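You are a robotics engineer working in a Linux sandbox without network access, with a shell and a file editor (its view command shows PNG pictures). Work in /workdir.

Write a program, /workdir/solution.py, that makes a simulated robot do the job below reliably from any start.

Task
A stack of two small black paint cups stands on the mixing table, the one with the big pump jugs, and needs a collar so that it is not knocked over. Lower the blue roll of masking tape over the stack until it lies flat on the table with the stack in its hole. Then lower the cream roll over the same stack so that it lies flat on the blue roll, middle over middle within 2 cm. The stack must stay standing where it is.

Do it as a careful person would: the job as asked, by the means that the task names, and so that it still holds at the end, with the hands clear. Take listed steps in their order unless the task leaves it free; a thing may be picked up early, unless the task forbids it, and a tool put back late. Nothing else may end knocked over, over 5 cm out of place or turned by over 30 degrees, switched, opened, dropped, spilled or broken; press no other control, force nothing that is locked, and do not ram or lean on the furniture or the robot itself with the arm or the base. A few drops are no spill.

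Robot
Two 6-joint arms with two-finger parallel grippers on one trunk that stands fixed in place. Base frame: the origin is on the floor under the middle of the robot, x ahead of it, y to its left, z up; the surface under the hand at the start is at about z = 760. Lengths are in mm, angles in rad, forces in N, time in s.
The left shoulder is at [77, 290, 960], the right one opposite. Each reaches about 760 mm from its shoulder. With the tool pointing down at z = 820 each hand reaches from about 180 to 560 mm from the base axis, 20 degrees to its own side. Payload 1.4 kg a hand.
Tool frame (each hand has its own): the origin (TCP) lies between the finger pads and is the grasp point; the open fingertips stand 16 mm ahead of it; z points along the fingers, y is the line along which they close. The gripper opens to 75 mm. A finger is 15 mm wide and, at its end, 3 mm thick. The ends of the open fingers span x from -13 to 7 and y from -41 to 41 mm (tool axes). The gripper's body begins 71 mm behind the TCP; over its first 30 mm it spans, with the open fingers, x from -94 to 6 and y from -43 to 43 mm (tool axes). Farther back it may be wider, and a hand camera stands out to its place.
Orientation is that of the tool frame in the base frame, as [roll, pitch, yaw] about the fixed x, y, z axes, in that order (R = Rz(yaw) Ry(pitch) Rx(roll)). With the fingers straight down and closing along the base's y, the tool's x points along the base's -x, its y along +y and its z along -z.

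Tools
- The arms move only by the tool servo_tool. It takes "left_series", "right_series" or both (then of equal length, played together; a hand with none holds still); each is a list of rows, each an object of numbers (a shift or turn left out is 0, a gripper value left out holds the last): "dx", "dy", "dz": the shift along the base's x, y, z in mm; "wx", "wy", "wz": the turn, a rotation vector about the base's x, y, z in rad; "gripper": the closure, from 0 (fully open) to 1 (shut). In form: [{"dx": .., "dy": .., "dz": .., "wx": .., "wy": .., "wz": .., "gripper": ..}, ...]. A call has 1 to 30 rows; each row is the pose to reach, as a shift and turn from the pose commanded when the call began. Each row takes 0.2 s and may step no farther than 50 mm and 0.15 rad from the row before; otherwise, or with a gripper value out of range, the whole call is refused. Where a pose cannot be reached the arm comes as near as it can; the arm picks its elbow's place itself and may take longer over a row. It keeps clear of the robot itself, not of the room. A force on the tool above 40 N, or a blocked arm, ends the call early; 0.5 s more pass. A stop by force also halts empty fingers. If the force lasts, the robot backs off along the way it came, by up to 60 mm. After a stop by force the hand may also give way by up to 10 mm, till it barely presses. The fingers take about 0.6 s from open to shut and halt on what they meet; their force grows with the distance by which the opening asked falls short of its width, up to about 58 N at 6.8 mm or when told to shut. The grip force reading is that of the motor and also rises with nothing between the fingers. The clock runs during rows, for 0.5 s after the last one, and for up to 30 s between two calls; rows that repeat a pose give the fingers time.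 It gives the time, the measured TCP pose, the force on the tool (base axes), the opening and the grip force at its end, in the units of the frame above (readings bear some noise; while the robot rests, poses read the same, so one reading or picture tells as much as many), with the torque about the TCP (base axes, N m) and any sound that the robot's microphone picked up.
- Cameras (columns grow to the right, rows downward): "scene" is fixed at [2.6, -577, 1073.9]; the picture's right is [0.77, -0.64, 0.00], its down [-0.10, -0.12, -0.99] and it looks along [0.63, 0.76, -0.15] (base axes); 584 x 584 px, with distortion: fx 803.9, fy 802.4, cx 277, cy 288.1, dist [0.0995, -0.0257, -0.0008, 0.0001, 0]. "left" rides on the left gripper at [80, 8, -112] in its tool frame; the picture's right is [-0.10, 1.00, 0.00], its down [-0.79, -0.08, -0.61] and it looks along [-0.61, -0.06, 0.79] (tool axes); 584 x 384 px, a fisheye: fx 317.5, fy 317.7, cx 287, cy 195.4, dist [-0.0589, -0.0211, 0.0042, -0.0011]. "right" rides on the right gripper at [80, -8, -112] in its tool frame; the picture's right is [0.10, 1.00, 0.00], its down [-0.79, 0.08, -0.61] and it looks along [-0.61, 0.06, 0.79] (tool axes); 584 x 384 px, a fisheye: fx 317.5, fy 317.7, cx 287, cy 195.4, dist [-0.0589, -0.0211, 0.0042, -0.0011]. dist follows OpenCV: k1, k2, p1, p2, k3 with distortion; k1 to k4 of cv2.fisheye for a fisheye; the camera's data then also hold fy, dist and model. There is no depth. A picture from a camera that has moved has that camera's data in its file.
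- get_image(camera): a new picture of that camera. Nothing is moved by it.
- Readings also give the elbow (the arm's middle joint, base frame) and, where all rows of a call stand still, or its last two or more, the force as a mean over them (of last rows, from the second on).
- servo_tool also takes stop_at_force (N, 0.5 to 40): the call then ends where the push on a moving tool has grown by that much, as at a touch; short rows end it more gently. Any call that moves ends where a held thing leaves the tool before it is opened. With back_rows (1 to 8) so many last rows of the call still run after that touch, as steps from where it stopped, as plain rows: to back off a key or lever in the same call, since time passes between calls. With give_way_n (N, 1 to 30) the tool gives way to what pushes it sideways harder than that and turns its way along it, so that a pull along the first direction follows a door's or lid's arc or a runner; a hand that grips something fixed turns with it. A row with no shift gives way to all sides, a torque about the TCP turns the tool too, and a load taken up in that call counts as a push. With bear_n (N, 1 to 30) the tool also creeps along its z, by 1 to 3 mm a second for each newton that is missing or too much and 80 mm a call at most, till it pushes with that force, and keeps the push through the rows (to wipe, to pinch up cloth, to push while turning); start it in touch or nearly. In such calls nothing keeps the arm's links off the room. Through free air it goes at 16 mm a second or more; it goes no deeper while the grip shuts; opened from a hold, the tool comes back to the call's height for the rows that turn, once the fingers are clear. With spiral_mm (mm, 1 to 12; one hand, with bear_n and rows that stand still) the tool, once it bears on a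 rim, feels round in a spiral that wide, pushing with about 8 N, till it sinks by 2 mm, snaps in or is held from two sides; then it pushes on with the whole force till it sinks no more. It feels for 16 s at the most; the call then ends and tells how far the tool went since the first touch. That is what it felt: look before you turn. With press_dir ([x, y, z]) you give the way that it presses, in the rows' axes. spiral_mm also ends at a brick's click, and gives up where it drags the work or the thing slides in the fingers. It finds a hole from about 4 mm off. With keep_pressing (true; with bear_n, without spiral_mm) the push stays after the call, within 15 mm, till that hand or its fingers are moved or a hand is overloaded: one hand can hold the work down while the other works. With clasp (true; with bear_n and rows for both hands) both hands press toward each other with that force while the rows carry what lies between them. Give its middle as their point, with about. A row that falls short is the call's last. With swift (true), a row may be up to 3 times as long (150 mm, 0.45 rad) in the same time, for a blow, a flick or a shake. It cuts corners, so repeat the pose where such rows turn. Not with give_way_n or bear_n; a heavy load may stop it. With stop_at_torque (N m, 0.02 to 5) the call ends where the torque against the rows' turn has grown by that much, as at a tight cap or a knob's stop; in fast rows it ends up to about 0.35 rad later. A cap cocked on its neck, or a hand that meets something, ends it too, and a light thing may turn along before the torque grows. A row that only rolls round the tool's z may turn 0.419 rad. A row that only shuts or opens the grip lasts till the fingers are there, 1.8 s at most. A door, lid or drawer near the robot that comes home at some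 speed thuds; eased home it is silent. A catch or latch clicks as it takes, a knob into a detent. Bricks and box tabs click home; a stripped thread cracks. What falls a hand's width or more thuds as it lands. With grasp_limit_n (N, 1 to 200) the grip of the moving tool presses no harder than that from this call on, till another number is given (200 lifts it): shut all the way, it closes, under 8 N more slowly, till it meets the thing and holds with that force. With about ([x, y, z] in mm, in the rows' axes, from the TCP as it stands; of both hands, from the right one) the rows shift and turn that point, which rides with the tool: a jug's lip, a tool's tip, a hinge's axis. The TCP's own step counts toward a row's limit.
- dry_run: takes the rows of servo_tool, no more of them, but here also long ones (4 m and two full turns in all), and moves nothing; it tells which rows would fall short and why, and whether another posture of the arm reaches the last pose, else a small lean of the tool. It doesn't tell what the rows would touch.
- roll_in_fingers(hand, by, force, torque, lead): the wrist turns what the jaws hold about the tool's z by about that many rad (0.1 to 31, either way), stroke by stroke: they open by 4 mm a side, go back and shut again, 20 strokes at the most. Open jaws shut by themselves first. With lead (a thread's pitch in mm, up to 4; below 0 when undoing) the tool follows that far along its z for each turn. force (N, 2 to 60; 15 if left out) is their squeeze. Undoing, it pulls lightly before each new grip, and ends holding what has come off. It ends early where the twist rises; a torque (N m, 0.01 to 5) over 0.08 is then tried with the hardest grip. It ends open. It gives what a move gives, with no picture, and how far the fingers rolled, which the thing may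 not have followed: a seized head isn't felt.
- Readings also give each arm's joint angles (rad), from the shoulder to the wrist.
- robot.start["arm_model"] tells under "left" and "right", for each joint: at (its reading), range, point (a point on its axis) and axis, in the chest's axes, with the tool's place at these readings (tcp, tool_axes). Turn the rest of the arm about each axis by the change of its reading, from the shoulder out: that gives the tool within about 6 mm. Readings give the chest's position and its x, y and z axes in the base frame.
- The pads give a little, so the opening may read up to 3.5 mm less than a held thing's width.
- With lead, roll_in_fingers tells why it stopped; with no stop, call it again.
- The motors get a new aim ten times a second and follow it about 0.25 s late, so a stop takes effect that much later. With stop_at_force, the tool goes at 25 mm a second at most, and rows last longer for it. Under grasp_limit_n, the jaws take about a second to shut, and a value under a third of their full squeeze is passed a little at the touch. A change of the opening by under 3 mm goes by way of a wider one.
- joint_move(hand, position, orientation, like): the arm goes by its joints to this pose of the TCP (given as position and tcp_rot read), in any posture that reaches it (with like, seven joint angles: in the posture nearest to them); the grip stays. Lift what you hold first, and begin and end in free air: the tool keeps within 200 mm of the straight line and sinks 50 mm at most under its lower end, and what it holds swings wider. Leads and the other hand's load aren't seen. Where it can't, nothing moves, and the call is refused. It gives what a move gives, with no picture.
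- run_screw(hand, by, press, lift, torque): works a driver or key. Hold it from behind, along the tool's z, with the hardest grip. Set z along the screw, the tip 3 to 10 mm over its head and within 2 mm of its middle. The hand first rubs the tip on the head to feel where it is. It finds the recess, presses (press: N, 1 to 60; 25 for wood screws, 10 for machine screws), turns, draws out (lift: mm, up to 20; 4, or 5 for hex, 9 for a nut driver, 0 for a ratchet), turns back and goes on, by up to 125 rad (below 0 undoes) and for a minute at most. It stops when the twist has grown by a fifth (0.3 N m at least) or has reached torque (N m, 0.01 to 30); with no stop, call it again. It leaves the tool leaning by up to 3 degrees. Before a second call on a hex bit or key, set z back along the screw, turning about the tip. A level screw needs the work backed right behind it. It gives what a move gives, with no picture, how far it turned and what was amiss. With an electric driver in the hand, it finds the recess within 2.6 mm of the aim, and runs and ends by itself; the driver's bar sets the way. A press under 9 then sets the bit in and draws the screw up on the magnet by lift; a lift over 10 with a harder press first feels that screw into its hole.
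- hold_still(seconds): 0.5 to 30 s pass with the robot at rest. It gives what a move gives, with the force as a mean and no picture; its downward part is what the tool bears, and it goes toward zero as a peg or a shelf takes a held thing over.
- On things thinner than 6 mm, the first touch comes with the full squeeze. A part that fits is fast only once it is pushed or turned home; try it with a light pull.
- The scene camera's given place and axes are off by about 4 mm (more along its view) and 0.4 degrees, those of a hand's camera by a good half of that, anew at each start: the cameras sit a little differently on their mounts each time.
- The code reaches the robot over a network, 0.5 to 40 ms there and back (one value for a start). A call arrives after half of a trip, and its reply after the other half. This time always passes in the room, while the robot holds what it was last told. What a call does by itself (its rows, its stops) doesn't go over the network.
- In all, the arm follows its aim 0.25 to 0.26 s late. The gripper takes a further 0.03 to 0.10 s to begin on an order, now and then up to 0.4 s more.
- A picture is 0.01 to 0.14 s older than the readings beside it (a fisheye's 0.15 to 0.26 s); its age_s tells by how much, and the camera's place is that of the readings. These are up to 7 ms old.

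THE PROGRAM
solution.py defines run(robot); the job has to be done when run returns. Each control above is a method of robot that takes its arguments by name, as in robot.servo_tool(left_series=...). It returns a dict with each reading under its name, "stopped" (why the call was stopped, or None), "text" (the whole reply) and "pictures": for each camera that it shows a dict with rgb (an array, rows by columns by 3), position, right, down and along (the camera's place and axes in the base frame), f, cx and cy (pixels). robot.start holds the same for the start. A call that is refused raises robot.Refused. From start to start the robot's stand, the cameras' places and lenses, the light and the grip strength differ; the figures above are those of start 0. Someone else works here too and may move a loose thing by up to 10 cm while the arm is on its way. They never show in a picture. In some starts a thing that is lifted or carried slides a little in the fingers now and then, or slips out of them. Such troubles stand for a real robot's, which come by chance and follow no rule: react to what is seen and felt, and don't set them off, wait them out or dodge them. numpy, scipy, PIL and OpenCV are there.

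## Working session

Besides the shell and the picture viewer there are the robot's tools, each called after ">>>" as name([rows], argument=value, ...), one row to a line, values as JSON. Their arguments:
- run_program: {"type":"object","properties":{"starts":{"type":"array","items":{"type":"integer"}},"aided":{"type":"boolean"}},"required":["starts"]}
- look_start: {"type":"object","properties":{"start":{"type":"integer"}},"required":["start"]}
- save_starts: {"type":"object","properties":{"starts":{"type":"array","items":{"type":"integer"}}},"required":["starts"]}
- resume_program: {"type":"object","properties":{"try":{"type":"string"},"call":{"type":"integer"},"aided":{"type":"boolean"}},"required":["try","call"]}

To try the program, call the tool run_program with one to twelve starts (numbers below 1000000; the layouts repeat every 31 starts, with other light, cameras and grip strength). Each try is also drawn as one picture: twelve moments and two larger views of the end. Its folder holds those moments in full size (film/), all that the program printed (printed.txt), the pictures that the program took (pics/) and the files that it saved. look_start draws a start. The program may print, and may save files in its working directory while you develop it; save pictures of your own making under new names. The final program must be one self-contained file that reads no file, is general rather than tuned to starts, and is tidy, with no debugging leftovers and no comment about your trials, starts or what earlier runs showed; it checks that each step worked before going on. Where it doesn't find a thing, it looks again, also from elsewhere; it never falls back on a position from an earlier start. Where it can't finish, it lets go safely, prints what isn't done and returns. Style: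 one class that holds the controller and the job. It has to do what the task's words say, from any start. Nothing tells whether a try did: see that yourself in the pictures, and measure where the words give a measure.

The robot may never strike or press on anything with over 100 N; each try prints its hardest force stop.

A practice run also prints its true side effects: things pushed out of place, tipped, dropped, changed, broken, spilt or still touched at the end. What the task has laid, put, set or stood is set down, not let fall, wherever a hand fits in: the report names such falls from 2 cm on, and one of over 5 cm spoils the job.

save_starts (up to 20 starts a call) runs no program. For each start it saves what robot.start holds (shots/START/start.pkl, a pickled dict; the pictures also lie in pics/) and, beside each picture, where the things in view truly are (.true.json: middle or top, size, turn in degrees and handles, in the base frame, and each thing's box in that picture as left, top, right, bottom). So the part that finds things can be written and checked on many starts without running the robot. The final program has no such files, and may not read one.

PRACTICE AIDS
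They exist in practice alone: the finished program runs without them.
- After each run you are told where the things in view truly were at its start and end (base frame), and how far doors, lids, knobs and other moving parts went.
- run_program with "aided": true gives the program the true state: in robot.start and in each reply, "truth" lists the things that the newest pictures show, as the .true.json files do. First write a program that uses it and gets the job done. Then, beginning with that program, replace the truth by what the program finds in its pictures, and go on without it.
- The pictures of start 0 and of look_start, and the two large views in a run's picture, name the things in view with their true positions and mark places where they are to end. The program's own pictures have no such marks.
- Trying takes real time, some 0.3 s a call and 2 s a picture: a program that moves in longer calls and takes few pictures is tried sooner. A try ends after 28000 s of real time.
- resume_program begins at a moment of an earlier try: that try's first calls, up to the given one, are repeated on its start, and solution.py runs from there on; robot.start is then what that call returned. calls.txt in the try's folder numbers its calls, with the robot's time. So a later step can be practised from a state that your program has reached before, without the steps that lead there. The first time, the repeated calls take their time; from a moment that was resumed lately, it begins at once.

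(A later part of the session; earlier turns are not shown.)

>>> run_program(starts=[2], aided=true)

```text
start 2: the program ran to its end; ended at 110 s after 107 calls; force stops 0; side effects: masking tape is still touched; cup olive/cap is still touched; picture: runs/006_start2/film.png
truly, at the start (base frame, mm): masking tape middle [540.0, -10.0, 788.0], turned -90.0 degrees; mixing table top [615.0, -531.0, 760.0], turned -90.0 degrees; masking tape middle [570.0, 110.0, 788.0], turned -90.0 degrees; cup lid middle [390.0, -100.0, 809.0], turned -90.0 degrees; small cup of olive paint middle [390.0, -100.0, 796.0], turned -90.0 degrees; cup lid middle [390.0, -100.0, 784.0], turned -90.0 degrees; small cup of olive paint middle [390.0, -100.0, 771.0], turned -90.0 degrees; wide brush middle [533.0, -164.0, 873.0], turned -2.0 degrees; round brush middle [583.0, -137.0, 872.0], turned -122.0 degrees; flat brush middle [581.0, -194.0, 872.0], turned 119.0 degrees; brush pot middle [565.0, -165.0, 815.0], turned -90.0 degrees; small canvas middle [570.0, 50.0, 768.0], turned 0.0 degrees; stir stick middle [485.0, -390.0, 761.0], turned -88.0 degrees; mixing cup of blue paint middle [610.0, -280.0, 775.0], turned -12.0 degrees; mixing cup of coral paint middle [550.0, -360.0, 775.0], turned 67.0 degrees; cup lid middle [715.0, -130.0, 791.0], turned -167.0 degrees
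truly, at the end (base frame, mm): masking tape middle [399.0, -97.0, 773.0], turned -92.0 degrees; mixing table top [615.0, -531.0, 760.0], turned -90.0 degrees; masking tape middle [570.0, 110.0, 788.0], turned -90.0 degrees; cup lid middle [393.0, -99.0, 784.0], turned -90.0 degrees; small cup of olive paint middle [393.0, -99.0, 771.0], turned -90.0 degrees; small cup of olive paint middle [396.0, -103.0, 796.0], turned -90.0 degrees; cup lid middle [396.0, -103.0, 809.0], turned -90.0 degrees; wide brush middle [533.0, -164.0, 873.0], turned -2.0 degrees; brush pot middle [565.0, -165.0, 815.0], turned -90.0 degrees; small canvas middle [570.0, 50.0, 768.0], turned 0.0 degrees; round brush middle [583.0, -137.0, 872.0], turned -122.0 degrees; flat brush middle [581.0, -194.0, 872.0], turned 119.0 degrees; mixing cup of blue paint middle [610.0, -280.0, 775.0], turned -12.0 degrees; portion cup middle [710.0, -40.0, 775.0], turned 4.0 degrees; mixing cup of coral paint middle [550.0, -360.0, 775.0], turned 67.0 degrees; stir stick middle [485.0, -390.0, 761.0], turned -88.0 degrees
lay failed
```

```bash
cd /workdir; head -82 runs/006_start2/trace.txt | cut -c1-200
```

```text
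  1 t3.6 l d[-20.2 155.1 -70.0] -> [280.2, 299.8, 941.9] w46.2 F[1 -1 2] 
  1 t3.6 r d[-34.7 -186.9 -25.6] -> [280.1, -299.0, 940.3] w46.0 F[2 1 1] 
  2 LOOK scene B[532.4 -3.2 775.3]0.3d(0.87/1.00) C[566.1 115.1 777.7]0.1d(0.86/1.00) P(0.58/1.00)
  3 LOOK left B[538.5 -9.1 777.4]0.4d(0.78/0.47) C[569.1 110.4 778.0]0.1d(0.83/0.85) S[390.3 -105.8 759.9](0.99/1.00)
  4 LOOK right B[541.9 -10.3 774.2]0.3d(0.85/0.68) C[571.3 110.7 775.5]0.0d(0.93/0.22) S[388.1 -99.2 759.9](0.88/0.86) P(0.91/0.61)
PLAN blue right side 1 head 31 lean 30 cost 0.1
  5 t14.0 r d[180.2 293.2 -45.5] -> [459.9, -8.2, 897.3] w46.0 F[-4 -4 -1] 
  6 LOOK right B[540.7 -8.5 775.4]0.1d(0.94/0.98) C[569.1 112.3 776.8]0.2d(0.80/0.72) s[389.2 -100.6 759.8] P(0.62/0.54)
  7 t15.8 r d[49.6 42.7 -40.8] -> [510.9, 35.9, 856.4] w46.0 F[-6 -6 -1] 
  8 LOOK right B[540.7 -8.7 775.5]0.2d(0.90/0.89) C[569.5 111.5 776.7]0.2d(0.77/0.77) s[389.1 -100.6 759.9] P(0.59/0.22)
  9 t17.8 r d[-1.1 -2.0 -22.0] -> [510.4, 35.5, 840.4] w46.0 F[-0 0 2] 
 10 t18.9 r d[-0.5 -1.6 0.0] -> [508.4, 34.0, 836.5] w46.0 F[1 1 -0] 
 11 t20.0 r d[1.5 -0.1 0.0] -> [508.7, 33.6, 836.3] w46.0 F[-2 -2 1] 
 12 t21.1 r d[1.2 0.3 0.0] -> [509.2, 33.9, 836.5] w46.0 F[-5 -3 -0] 
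 13 LOOK right B[540.6 -8.7 775.4]0.3d(0.89/0.94) C[569.5 111.4 776.5]0.2d(0.78/0.65) s[389.1 -100.7 759.8] P(0.56/0.20)
 14 t23.1 r d[1.0 -0.4 -22.0] -> [512.9, 34.5, 817.6] w46.0 F[-2 -1 2] 
 15 t24.2 r d[-2.7 -1.1 0.0] -> [510.6, 33.2, 813.5] w46.0 F[1 1 1] 
 16 LOOK right B[540.5 -8.5 775.5]0.3d(0.81/0.88) C[569.3 111.6 776.6]0.2d(0.77/0.52) s[389.0 -100.5 759.9] P(0.48/0.17)
 17 t25.7 r d[-1.1 1.4 -2.6] -> [510.2, 33.4, 812.2] w46.0 F[0 1 0] 
 18 t26.8 r d[-0.7 1.2 0.0] -> [509.5, 34.1, 812.2] w46.0 F[-0 -1 -0] 
 19 LOOK right B[540.2 -8.5 775.5]0.4d(0.80/0.88) C[569.0 111.5 776.5]0.2d(0.73/0.50) s[388.7 -100.6 759.9]
 20 t28.6 r d[0.0 0.0 0.0] -> [509.4, 34.4, 812.2] w18.2 F[-0 -1 1] 
 21 t30.3 r d[2.0 1.0 57.7] -> [505.8, 30.7, 849.5] w18.2 F[0 -0 -4] 
 22 LOOK right B*[534.6 -16.8 812.2]1.7d(0.81/0.85) C[569.2 111.6 776.5]0.2d(0.75/0.55) s[388.9 -100.4 759.9] P(0.78/0.27)
 23 t34.1 r d[-196.9 -11.6 0.7] -> [310.8, 20.4, 859.5] w18.3 F[3 4 -1] 
 24 LOOK right B*[341.4 -31.7 825.2]1.8d(0.77/0.85) c[569.6 111.3 776.8]0.2d(0.54/0.35) S[388.8 -99.0 759.8](0.87/0.55) P(0.72/0.83)
 25 t35.8 r d[19.4 -28.3 -2.5] -> [328.4, -5.8, 857.9] w18.2 F[2 4 -2] 
 26 LOOK right B*[356.6 -53.2 824.6]1.4d(0.74/0.85) C[569.6 111.5 777.0]0.3d(0.68/0.30) S[389.4 -97.7 759.8](0.69/0.56) P(0.49/0.97)
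 27 t37.6 r d[26.7 -41.6 -1.2] -> [355.5, -48.1, 855.5] w18.2 F[2 4 -1] 
 28 LOOK right B*[380.1 -93.5 821.5]0.9d(0.75/0.85) C[568.8 111.4 777.2]0.3d(0.76/0.25) S[389.1 -98.4 759.6](0.71/0.37) P(0.56/0.76)
 29 t39.0 r d[6.0 -1.5 0.0] -> [358.4, -50.4, 855.6] w18.2 F[0 1 -2] 
 30 t40.2 r d[3.1 0.8 0.0] -> [362.8, -49.9, 856.9] w18.2 F[-0 0 -1] 
 31 t41.3 r d[-1.4 0.2 0.0] -> [363.2, -49.4, 857.1] w18.2 F[2 1 -2] 
 32 t42.4 r d[-1.8 -0.3 0.0] -> [361.8, -50.0, 856.2] w18.2 F[1 2 -2] 
 33 LOOK right B*[387.4 -94.8 821.9]0.3d(0.75/0.85) C[568.8 111.3 777.2]0.3d(0.81/0.25) s[389.1 -98.4 759.6](0.47/0.45) P(0.51/0.70)
 34 t44.1 r d[-0.5 0.3 -12.0] -> [362.7, -48.3, 850.3] w18.2 F[-3 -3 -0] 
 35 t45.2 r d[-1.5 -1.4 0.0] -> [359.3, -50.2, 849.0] w18.2 F[-1 -1 -1] 
 36 t46.4 r d[2.0 0.6 0.0] -> [360.0, -51.3, 848.0] w18.2 F[-2 -3 -0] 
 37 t47.5 r d[1.3 1.7 0.0] -> [361.2, -49.1, 848.1] w18.2 F[-2 -4 -1] 
 38 LOOK right B*[386.6 -94.9 814.2]0.2d(0.77/0.86) C[568.7 111.3 777.4]0.3d(0.83/0.26) S[389.1 -98.4 759.5](0.72/0.37) P(0.56/0.68)
 39 t49.2 r d[0.3 0.5 -12.0] -> [363.9, -46.3, 839.2] w18.2 F[-1 -1 1] 
 40 t50.3 r d[-2.4 -2.3 0.0] -> [361.7, -49.2, 835.9] w18.2 F[1 2 0] 
 41 LOOK right B*[387.6 -95.1 802.1]0.5d(0.77/0.80) C[568.6 111.2 777.3]0.3d(0.74/0.25) S[388.8 -98.6 759.5](0.81/0.40) P(0.72/0.66)
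 42 t51.9 r d[-1.2 0.5 -12.0] -> [361.9, -48.8, 826.2] w18.2 F[2 1 0] 
 43 t53.0 r d[-1.5 0.1 0.0] -> [360.9, -48.7, 825.5] w18.2 F[1 -0 0] 
 44 LOOK right B*[387.1 -95.6 791.8]0.2d(0.76/0.76) C[568.4 111.1 777.5]0.3d(0.68/0.26) S[388.7 -98.5 759.5](0.68/0.37) P(0.74/0.64)
 45 t54.7 r d[-0.7 1.0 -12.0] -> [358.8, -47.3, 815.7] w18.2 F[2 -0 1] 
 46 t55.8 r d[1.3 -0.4 0.0] -> [358.7, -48.2, 813.9] w18.2 F[-1 -2 -0] 
 47 t56.9 r d[1.5 0.5 0.0] -> [358.5, -49.0, 811.6] w18.2 F[-2 -3 -0] 
 48 t58.0 r d[1.7 1.3 1.8] -> [360.7, -47.8, 813.5] w18.2 F[-2 -3 -0] 
 49 LOOK right B*[384.7 -95.2 779.6]0.0d(0.75/0.78) c[568.4 111.3 777.9]0.3d S[388.9 -98.3 759.4](0.83/0.55) P(0.72/0.70)
 50 t59.6 r d[1.5 0.6 -12.0] -> [362.3, -47.4, 802.9] w18.2 F[-2 -2 1] 
 51 LOOK right B*[385.6 -94.8 768.7]0.2d(0.84/0.58) c[568.4 111.5 778.2]0.3d S[389.1 -98.0 759.4](0.68/0.60) P(0.70/0.78)
 52 t61.2 r d[1.0 0.5 -10.3] -> [364.9, -43.0, 795.5] w18.2 F[-0 1 1] 
 53 t62.3 r d[-1.7 -4.0 0.0] -> [365.6, -44.3, 795.1] w18.2 F[2 1 0] 
 54 t63.5 r d[-2.4 -2.7 0.0] -> [365.4, -44.6, 795.3] w18.2 F[4 4 -2] 
 55 t64.6 r d[-2.2 -2.4 0.0] -> [363.0, -48.2, 795.1] w18.2 F[-3 -2 1] 
 56 LOOK right B*[386.1 -95.6 760.3]0.7d(0.80/0.61) c[568.2 111.5 778.4]0.3d S[389.0 -97.9 759.4](0.60/0.61) P(0.68/0.76)
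 57 t66.0 r d[1.0 1.9 -2.0] -> [362.3, -48.3, 795.0] w18.3 F[-2 -1 1] 
 58 t67.1 r d[1.8 2.0 0.0] -> [362.8, -48.0, 795.0] w18.3 F[-4 -2 4] 
 59 t68.2 r d[1.4 1.8 0.0] -> [365.2, -45.8, 795.0] w18.3 F[-3 -3 1] 
 60 t69.3 r d[-1.0 -0.4 0.0] -> [365.3, -45.7, 795.0] w18.3 F[-1 -1 2] 
 61 LOOK right B*[386.5 -93.6 760.7]0.2d(0.82/0.59) c[568.1 111.6 778.5]0.3d S[389.1 -97.8 759.3](0.65/0.63) P(0.67/0.72)
 62 t70.7 r d[0.1 -0.5 -2.3] -> [366.3, -45.4, 794.7] w18.3 F[-1 1 3] 
 63 t71.8 r d[-0.9 -0.8 0.0] -> [366.0, -44.6, 794.8] w18.3 F[1 1 2] 
 64 t73.0 r d[-0.6 -1.6 0.0] -> [366.8, -45.6, 794.6] w18.2 F[-2 -0 1] 
 65 t74.1 r d[-1.4 -0.6 0.0] -> [366.7, -45.5, 794.7] w18.2 F[1 2 1] 
 66 LOOK right B*[386.8 -92.2 760.4]0.4d(0.82/0.59) c[568.0 111.7 778.7]0.3d S[389.1 -97.7 759.3](0.57/0.64) P(0.73/0.71)
 67 t75.5 r d[0.2 -1.5 -2.2] -> [366.6, -45.5, 794.5] w18.2 F[-1 -0 3] 
 68 t76.6 r d[0.3 -1.5 0.0] -> [366.8, -45.7, 794.5] w18.2 F[-0 0 2] 
 69 t77.7 r d[0.1 -1.3 0.0] -> [367.0, -46.4, 794.8] w18.2 F[-2 -2 2] 
 70 LOOK right B*[385.5 -91.8 760.9]0.4d(0.82/0.59) c[567.9 111.8 778.8]0.4d S[389.1 -97.5 759.3](0.63/0.63) P(0.73/0.70)
 71 t79.2 r d[1.3 -1.6 -2.9] -> [367.3, -46.9, 794.6] w18.2 F[-3 1 3] 
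 72 t80.3 r d[1.0 -1.1 0.0] -> [367.4, -46.9, 794.6] w18.3 F[-3 -2 3] 
 73 t81.4 r d[0.9 -1.1 0.0] -> [368.7, -48.5, 794.6] w18.3 F[-2 1 3] 
 74 LOOK right B*[386.8 -92.7 761.6]0.2d(0.82/0.59) c[567.8 111.8 778.9]0.4d S[389.1 -97.5 759.3](0.67/0.60) P(0.72/0.71)
 75 t82.8 r d[0.1 -0.9 -3.3] -> [369.1, -48.7, 794.2] w18.2 F[-3 -1 5] 
 76 LOOK right B*[387.7 -92.3 761.7]0.2d(0.82/0.59) c[567.7 111.8 778.8]0.4d S[389.0 -97.5 759.3](0.72/0.61) P(0.74/0.70)
 77 t84.2 r d[-0.8 -1.2 -3.4] -> [370.8, -48.8, 794.0] w18.2 F[-5 -1 7] 
 78 t85.3 r d[-2.5 -1.2 0.0] -> [370.6, -48.7, 794.1] w18.2 F[-2 -1 7] 
 79 t86.5 r d[-2.3 -1.3 0.0] -> [370.4, -48.6, 794.1] w18.2 F[-1 0 6] 
 80 t87.6 r d[-2.2 -1.4 0.0] -> [370.3, -48.2, 794.0] w18.2 F[1 1 5] 
```

View /workdir/runs/006_start2/film.png

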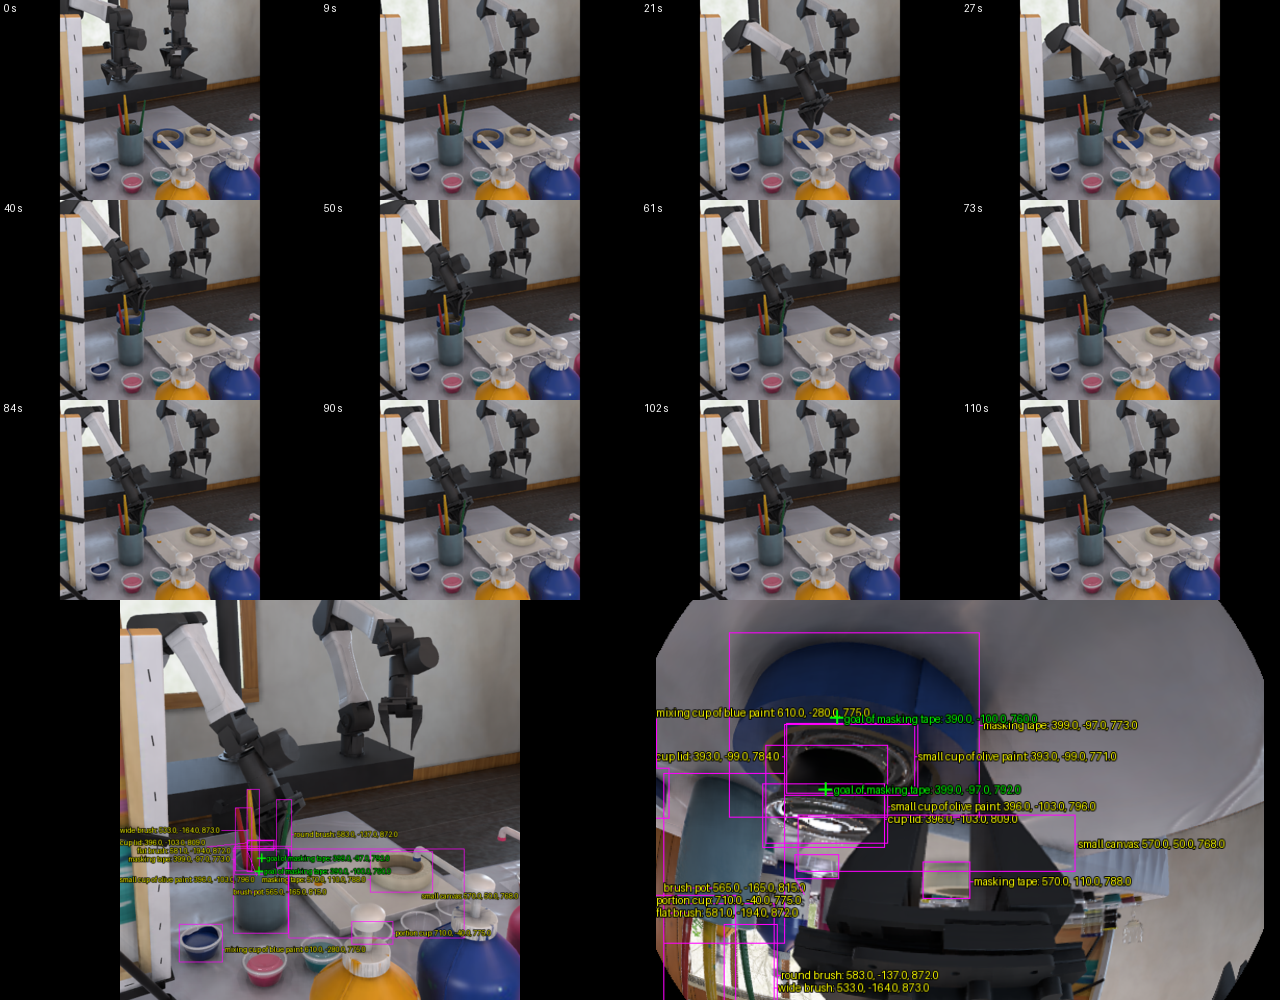

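```bash
cd /workdir; cat dev/part1.py
```

```text
"""Collar a stack of two paint cups with the blue, then the cream roll of masking tape.

Each roll is pinched by its wall with a hand that leans back, which adds reach and keeps the
thick part of the inner finger away from the cups. The outlines of the rolls and of the stack
are fitted in the pictures, and one Kalman filter keeps their poses together with the errors of
the hands' readings. The roll goes down in short steps under the eye of the hand that holds it.

Lengths are in mm and angles in rad. A pose is a 4x4 matrix; a thing's frame lies in the middle
of its underside, with z along its axis.
"""
import itertools
from types import SimpleNamespace

import cv2
import numpy as np
from numpy.linalg import inv, norm
from scipy.spatial.transform import Rotation

DEG = np.pi / 180
UP = np.array([0.0, 0.0, 1.0])
HANDS = ("left", "right")
ROLLS = ("blue", "cream")
THINGS = ROLLS + ("stack", "pot")

TABLE_Z = 760.0
ROLL_RADIUS, CORE_RADIUS, HOLE_RADIUS, ROLL_HEIGHT = 56.0, 41.0, 38.0, 25.0
LID_RADIUS, FOOT_RADIUS, CUP_FLARE, CUP_HEIGHT, RIM_HEIGHT = 28.3, 19.7, 0.22, 24.8, 22.3
STACK_HEIGHT = 50.0
POT_RADIUS, POT_HEIGHT = 42.7, 110.0
# Radius and height of the room that each thing takes; the pot's includes its brushes.
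BULK = {"blue": (56, 25), "cream": (56, 25), "stack": (29, 50), "pot": (65, 225)}
WORK_AREA = ((220.0, 760.0), (-420.0, 260.0))

# What a fit may be off by: across the view (mm), along it (share of the distance), in tilt.
FIT_ERRORS = {"blue": (0.2, 0.008, 0.5 * DEG), "cream": (0.2, 0.008, 0.5 * DEG),
              "stack": (0.3, 0.02, 2.5 * DEG), "pot": (4.0, 0.05, 4 * DEG)}
# The share of a thing's visible outline that has to match for it to count as found.
LEAST_SUPPORT = {"blue": 0.62, "cream": 0.62, "stack": 0.62, "pot": 0.5}

GRIP_OPENING = 46.0
GRIP_DEPTH = 15.0
CARRY_GAP = 18.0
# How far a roll is set off the stack's axis to make room for the finger in its hole.
FINGER_ROOM = {"blue": 4.5, "cream": 3.0}
# Balls (x, y, z, radius) in the tool frame that stand for the fingers, gripper and camera.
HAND_BALLS = np.array(
    [(x, side * y, z, radius) for side in (1, -1) for x, y, z, radius in
     ((0, 25, 12, 8), (-8, 28, -8, 14), (0, 35, -50, 16), (-45, 35, -45, 16), (-88, 35, -60, 16))]
    + [(80, 0, -112, 28), (-44, 0, -130, 55), (-44, 0, -220, 65)], float)

# Colour cues: weights on the relative change of red, green and blue across an edge, scaled so
# that a clear edge gives about 1. Relative changes don't depend on brightness or colour cast.
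YELLOWER = np.array([0.5, 0.5, -1.0])
DARKER = np.full(3, -1 / 3)
CREAMIER = np.array([-0.5, 1.5, -1.0])
BROWNER = np.array([1.0, -0.3, -1.0])
TAPE_CUES = {"blue": [-YELLOWER / 0.25], "cream": [CREAMIER / 0.05]}
CORE_CUES = {"blue": [YELLOWER / 0.25], "cream": [BROWNER / 0.08]}
FLOOR_CUES = [-YELLOWER / 0.06]
POT_CUES = [np.array([-1.0, 0.6, 0.4]) / 0.07]
CUP_CUES = [DARKER / 0.12, YELLOWER / 0.25, -YELLOWER / 0.15]


# ---------------------------------------------------------------------------------- geometry

def unit(vector):
    return vector / norm(vector, axis=-1, keepdims=True)


def pose_of(position, rotation=np.eye(3)):
    pose = np.eye(4)
    pose[:3, :3], pose[:3, 3] = rotation, position
    return pose


def nudged(pose, change):
    """The pose after a shift and a turn (six numbers) in its own axes."""
    return pose @ pose_of(change[:3], Rotation.from_rotvec(change[3:]).as_matrix())


def shifted(pose, shift):
    return pose_of(pose[:3, 3] + shift, pose[:3, :3])


def difference(start, end):
    """Shift and rotation vector, in base axes, that lead from one pose to another."""
    turn = Rotation.from_matrix(end[:3, :3] @ start[:3, :3].T).as_rotvec()
    return np.r_[end[:3, 3] - start[:3, 3], turn]


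def transform(pose, points):
    return points @ pose[:3, :3].T + pose[:3, 3]


def slant(pose):
    """Angle between a thing's axis and the vertical."""
    return np.arccos(np.clip(pose[2, 2], -1, 1))


def apart(one, other):
    """Level distance between two poses."""
    return norm(one[:2, 3] - other[:2, 3])


def inside_thing(name, points):
    """Which points, given in the thing's frame, lie in its material."""
    radius, z = np.hypot(points[..., 0], points[..., 1]), points[..., 2]
    if name in ROLLS:
        return (z > 0) & (z < ROLL_HEIGHT) & (radius > HOLE_RADIUS) & (radius < ROLL_RADIUS)
    if name == "pot":
        return (z > 0) & (z < POT_HEIGHT) & (radius < POT_RADIUS)
    level = z % CUP_HEIGHT
    width = np.where(abs(level - RIM_HEIGHT) < 1.0, LID_RADIUS, FOOT_RADIUS + CUP_FLARE * level)
    return (z > 0) & (z < CUP_HEIGHT + RIM_HEIGHT) & (radius < width)


def inside_hand(points, opening, margin=2.0):
    """Which points, given in the tool frame, lie in the wedge-shaped fingers or the gripper."""
    x, out, back = points[..., 0], abs(points[..., 1]) - opening / 2, 16 - points[..., 2]
    thickness = 3 + 0.1 * back + 0.003 * back ** 2
    width = 8 + 0.7 * back + 0.018 * np.maximum(back - 30, 0) ** 2
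    finger = ((back > -margin) & (back < 80) & (out > -margin) & (out < thickness + margin)
              & (x < 7 + margin) & (x > -width - margin))
    body = (back > 72) & (back < 260) & (abs(points[..., 1]) < 62) & (x > -96) & (x < 12)
    return finger | body


def level_axes(heading, axis=UP):
    """Columns: ahead along the heading, to its left, and the given axis."""
    left = unit(np.cross(axis, [np.cos(heading), np.sin(heading), 0.0]))
    return np.column_stack([np.cross(left, axis), left, axis])


def tool_axes(heading, lean, axis=UP):
    """A tool that points down the axis, with its fingertips swung ahead by lean."""
    swing = Rotation.from_rotvec([0, -lean, 0]).as_matrix()
    return level_axes(heading, axis) @ swing @ np.diag([-1.0, 1.0, -1.0])


def grip_pose(roll, heading, side, lean):
    """The tool pose that pinches a roll's wall on its left (side 1) or right (side -1)."""
    height = ROLL_HEIGHT - GRIP_DEPTH + 16 * np.cos(lean) + 7 * np.sin(lean)
    offset = level_axes(heading, roll[:3, 2]) @ [-4.4, side * 46.5, height]
    return pose_of(roll[:3, 3] + offset, tool_axes(heading, lean, roll[:3, 2]))


# ------------------------------------------------------------------------------------ vision

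def project(picture, points):
    """Pixels of points given in the camera's frame."""
    x, y, z = points[..., 0], points[..., 1], points[..., 2]
    k = picture["dist"]
    if picture["model"] == "fisheye":
        off_axis = np.hypot(x, y) + 1e-9
        angle = np.arctan2(off_axis, z)
        scale = angle * np.polyval([k[3], k[2], k[1], k[0], 1], angle ** 2) / off_axis
        u, v = x * scale, y * scale
    else:
        x, y = x / np.maximum(z, 1), y / np.maximum(z, 1)
        square = x * x + y * y
        scale = np.polyval([k[4], k[1], k[0], 1], square)
        u = x * scale + 2 * k[2] * x * y + k[3] * (square + 2 * x * x)
        v = y * scale + 2 * k[3] * x * y + k[2] * (square + 2 * y * y)
    return np.stack([picture["cx"] + picture["f"] * u, picture["cy"] + picture["fy"] * v], -1)


def in_frame(picture, points, pixels):
    height, width = picture["rgb"].shape[:2]
    ahead = points[..., 2] > 0.55 * norm(points, axis=-1)
    return ahead & (pixels > 3).all(-1) & (pixels < [width - 4, height - 4]).all(-1)


def colours_at(image, pixels):
    pixels = np.clip(pixels, -1, 4000).astype(np.float32)
    return cv2.remap(image, pixels[..., 0], pixels[..., 1], cv2.INTER_LINEAR,
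                     borderMode=cv2.BORDER_REPLICATE)


def edges_of(name, eye):
    """The edges that a thing can show to an eye, all in the thing's frame.

    Each is (points, outward, along, free side, cues). The free side is 1 where the air lies
    outward of the edge, -1 where it lies inward, and 0 for a mere change of colour.
    """
    def radial(angles):
        return np.stack([np.cos(angles), np.sin(angles), 0 * angles], -1)

    def circle(radius, z):
        outward = radial(np.linspace(0, 2 * np.pi, int(1.7 * radius), endpoint=False))
        return radius * outward + z * UP, outward, np.cross(UP, outward)

    def flanks(radius, flare, low, high):
        z = np.tile(np.linspace(low, high, 5), 2)
        radii = radius + flare * (z - low)
        cosine = np.clip((radii + flare * (eye[2] - z)) / max(norm(eye[:2]), 1), -1, 1)
        outward = radial(np.arctan2(eye[1], eye[0]) + np.repeat([1, -1], 5) * np.arccos(cosine))
        return radii[:, None] * outward + z[:, None] * UP, outward, UP + flare * outward

    if name in ROLLS:
        outline = (circle(ROLL_RADIUS, ROLL_HEIGHT), circle(ROLL_RADIUS, 0),
                   flanks(ROLL_RADIUS, 0, 3, ROLL_HEIGHT - 3))
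        return [edge + (1, TAPE_CUES[name]) for edge in outline] + [
            circle(CORE_RADIUS, ROLL_HEIGHT) + (0, CORE_CUES[name]),
            circle(HOLE_RADIUS, 0) + (-1, FLOOR_CUES)]
    if name == "pot":
        outline = [circle(POT_RADIUS, z) for z in (0, POT_HEIGHT)]
        outline += [flanks(POT_RADIUS, 0, z, z + 16) for z in range(6, 90, 20)]
        return [edge + (1, POT_CUES) for edge in outline]
    outline = [circle(FOOT_RADIUS, 0.5)]
    for foot in (0, CUP_HEIGHT):
        outline += [circle(LID_RADIUS, foot + RIM_HEIGHT),
                    flanks(FOOT_RADIUS + 2 * CUP_FLARE, CUP_FLARE, foot + 2, foot + 17)]
    return [edge + (1, CUP_CUES) for edge in outline]


def visible_edges(view, name, pose, others):
    """Edge points of a thing that nothing known hides, and their share of its whole outline.

    The poses are in the camera's frame.
    """
    eye = inv(pose)[:3, 3]
    steps = np.r_[0.5:14:0.8, 14:150:3.0][None, :, None]
    found, whole = [], 0
    for points, outward, along, free, cues in edges_of(name, eye):
        probes = points + (free * outward if free else 0.5 * UP)
        sight = unit(eye - probes)[:, None] * steps
        keep = ~inside_thing(name, probes[:, None] + sight).any(1)
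        if free:
            keep &= ~inside_thing(name, probes[:, None] - sight).any(1)
        whole += keep.sum()
        rays = transform(pose, probes[:, None] + sight)
        for other, other_pose in others.items():
            keep &= ~inside_thing(other, transform(inv(other_pose), rays)).any(1)
        seen = transform(pose, points)
        if view.opening is not None:
            depths = np.arange(70.0, 170.0, 2.0)
            near = transform(view.mount, unit(seen)[:, None] * depths[None, :, None])
            before = depths < norm(seen, axis=1)[:, None]
            keep &= ~(inside_hand(near, view.opening) & before).any(1)
        keep &= in_frame(view.picture, seen, project(view.picture, seen))
        if keep.any():
            found.append((points[keep], outward[keep], along[keep], np.array(cues)))
    return found, sum(len(edge[0]) for edge in found) / max(whole, 1)


def match_edge(view, pose, edge, span):
    """Look across an edge, up to span pixels, for its cue: pixels, normals and weights."""
    points, outward, along, cues = edge
    pixels = project(view.picture, transform(pose, points))
    tangent = project(view.picture, transform(pose, points + along)) - pixels
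    away = project(view.picture, transform(pose, points + outward)) - pixels
    normals = unit(tangent[:, ::-1] * [-1, 1])
    normals *= np.where((normals * away).sum(1) < 0, -1, 1)[:, None]
    offsets = np.arange(-np.ceil(span) - 1.5, np.ceil(span) + 1.6, 0.5)
    lines = pixels[:, None] + normals[:, None] * offsets[None, :, None]
    colours = colours_at(view.sharp, lines)
    change = (colours[:, :-4] - colours[:, 4:]) / colours_at(view.smooth, lines[:, 2:-2])
    strength = (change @ cues.T).max(-1)
    before, middle, after = strength[:, :-2], strength[:, 1:-1], strength[:, 2:]
    offsets = offsets[3:-3]
    peaks = np.where((middle >= before) & (middle > after), np.minimum(middle, 2), 0)
    best = np.arange(len(points)), (peaks * np.exp(-0.5 * (offsets / span) ** 2)).argmax(1)
    curvature = np.minimum(before[best] - 2 * middle[best] + after[best], -1e-6)
    offset = offsets[best[1]] + 0.25 * np.clip((before[best] - after[best]) / curvature, -1, 1)
    return pixels + normals * offset[:, None], normals, np.clip(peaks[best] - 0.3, 0, 1)


def fit_thing(view, name, guess, others, doubt):
    """Fit a thing's outline to a picture, from a guess of its pose in the camera's frame.

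    doubt is the spread allowed to the guess: three shifts and two tilts. The result holds the
    pose, its covariance, the share of the outline in view and the share of that which matches.
    """
    per_mm = view.picture["f"] / norm(guess[:3, 3])
    change = np.zeros(5)

    def pose_at(values):
        return nudged(guess, np.r_[values, 0])

    def misses(values):
        pixels = project(view.picture, transform(pose_at(values), points))
        return ((pixels - targets) * normals).sum(1)

    first = np.clip(1.5 * doubt[0], 3, 9)
    for turn, reach in enumerate(np.geomspace(first, 1.2, 6)):
        if turn in (0, 3):
            edges, share = visible_edges(view, name, pose_at(change), others)
            if share < 0.15:
                return None
            points = np.concatenate([edge[0] for edge in edges])
        span = max(2.0, reach * per_mm)
        matches = [match_edge(view, pose_at(change), edge, span) for edge in edges]
        targets, normals, weights = map(np.concatenate, zip(*matches))
        for _ in range(3):
            miss = misses(change)
            slopes = np.stack([(misses(change + step) - miss) / 1e-4
                               for step in 1e-4 * np.eye(5)], 1)
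            trust = weights / (1 + (miss / (0.35 * span)) ** 2) / (0.5 * span) ** 2
            information = slopes.T @ (slopes * trust[:, None]) + np.diag(doubt ** -2.0)
            change -= np.linalg.solve(information, slopes.T @ (trust * miss) + change / doubt ** 2)
    support = np.mean((weights > 0.25) & (abs(misses(change)) < max(0.9, 0.7 * per_mm)))
    return SimpleNamespace(pose=pose_at(change), covariance=inv(information), share=share,
                           support=support)


def contrast_pairs(name):
    """Pairs of spots (radius, angle from the side facing the eye, height) and their cue."""
    near, far = np.linspace(-60, 60, 5) * DEG, np.linspace(90, 270, 7) * DEG
    if name in ROLLS:
        tape, core = TAPE_CUES[name][0], CORE_CUES[name][0]
        return ([((49, a, 25), (65, a, 27), tape) for a in far]
                + [((56, a, 10), (63, a, -4), tape) for a in near]
                + [((38, a, 19), (49, a, 25), core / 2) for a in far[1:-1]]
                + [((38, a, 19), (49, a + np.pi, 25), core / 2) for a in far[1:-1]])
    if name == "pot":
        return ([((41, a, z), (52, np.copysign(np.pi / 2, a), z), POT_CUES[0] / 2)
                 for a in near[[0, 4]] for z in (20, 45, 70, 95)]
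                + [((40, a, 10), (48, a, -5), POT_CUES[0] / 2) for a in near]
                + [((34, a, 108), (50, a, 116), POT_CUES[0] / 2) for a in far[1:-1]])
    dark = DARKER / 0.4
    return ([((21, a, 47), (38, a, 51), dark) for a in far]
            + [((21, a, z), (38, np.copysign(np.pi / 2, a), z), dark)
               for a in near[[0, 1, 3, 4]] for z in (8, 31)]
            + [((20, a, 7), (40, a, -2), dark) for a in near])


def likely_places(view, camera, name, area, heights, count):
    """The places in an area where the colours best suit an upright thing, best first."""
    grid = np.stack(np.meshgrid(np.arange(*area[0], 5.0), np.arange(*area[1], 5.0), [0.0]), -1)
    places = grid.reshape(-1, 3)
    toward = unit((camera[:3, 3] - places) * [1, 1, 0] + 1e-6)
    aside = np.cross(UP, toward)
    pairs = contrast_pairs(name)
    radius, angle, z = np.array([pair[:2] for pair in pairs], float).reshape(-1, 3).T
    spots = (places[:, None] + z[:, None] * UP + toward[:, None] * (radius * np.cos(angle))[:, None]
             + aside[:, None] * (radius * np.sin(angle))[:, None])
    cues = np.array([pair[2] for pair in pairs])
    scores = []
    for height in heights:
        seen = transform(inv(camera), spots + height * UP)
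        pixels = project(view.picture, seen)
        shades = np.log(colours_at(view.sharp, pixels))
        shown = in_frame(view.picture, seen, pixels)
        votes = np.clip(((shades[:, 0::2] - shades[:, 1::2]) * cues).sum(-1), -1, 1)
        scores.append((votes * (shown[:, 0::2] & shown[:, 1::2])).mean(1))
    score, level = np.max(scores, 0), np.argmax(scores, 0)
    best = []
    while len(best) < count and score.max() > 0.3:
        index = score.argmax()
        best.append(places[index] + heights[level[index]] * UP)
        score[norm(places - places[index], axis=1) < 14] = 0
    return best


def make_view(picture, tool=None, opening=None):
    """A picture made ready for fitting; tool is the read pose of the hand that took it."""
    axes = np.array([picture["right"], picture["down"], picture["along"]]).T
    camera = pose_of(picture["position"], Rotation.from_matrix(axes).as_matrix())
    anchor = camera if tool is None else tool
    image = picture["rgb"].astype(np.float32) + 8
    return SimpleNamespace(picture=picture, anchor=anchor, mount=inv(anchor) @ camera,
                           opening=opening, sharp=cv2.GaussianBlur(image, (0, 0), 0.7),
                           smooth=cv2.GaussianBlur(image, (0, 0), 4.0))
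```

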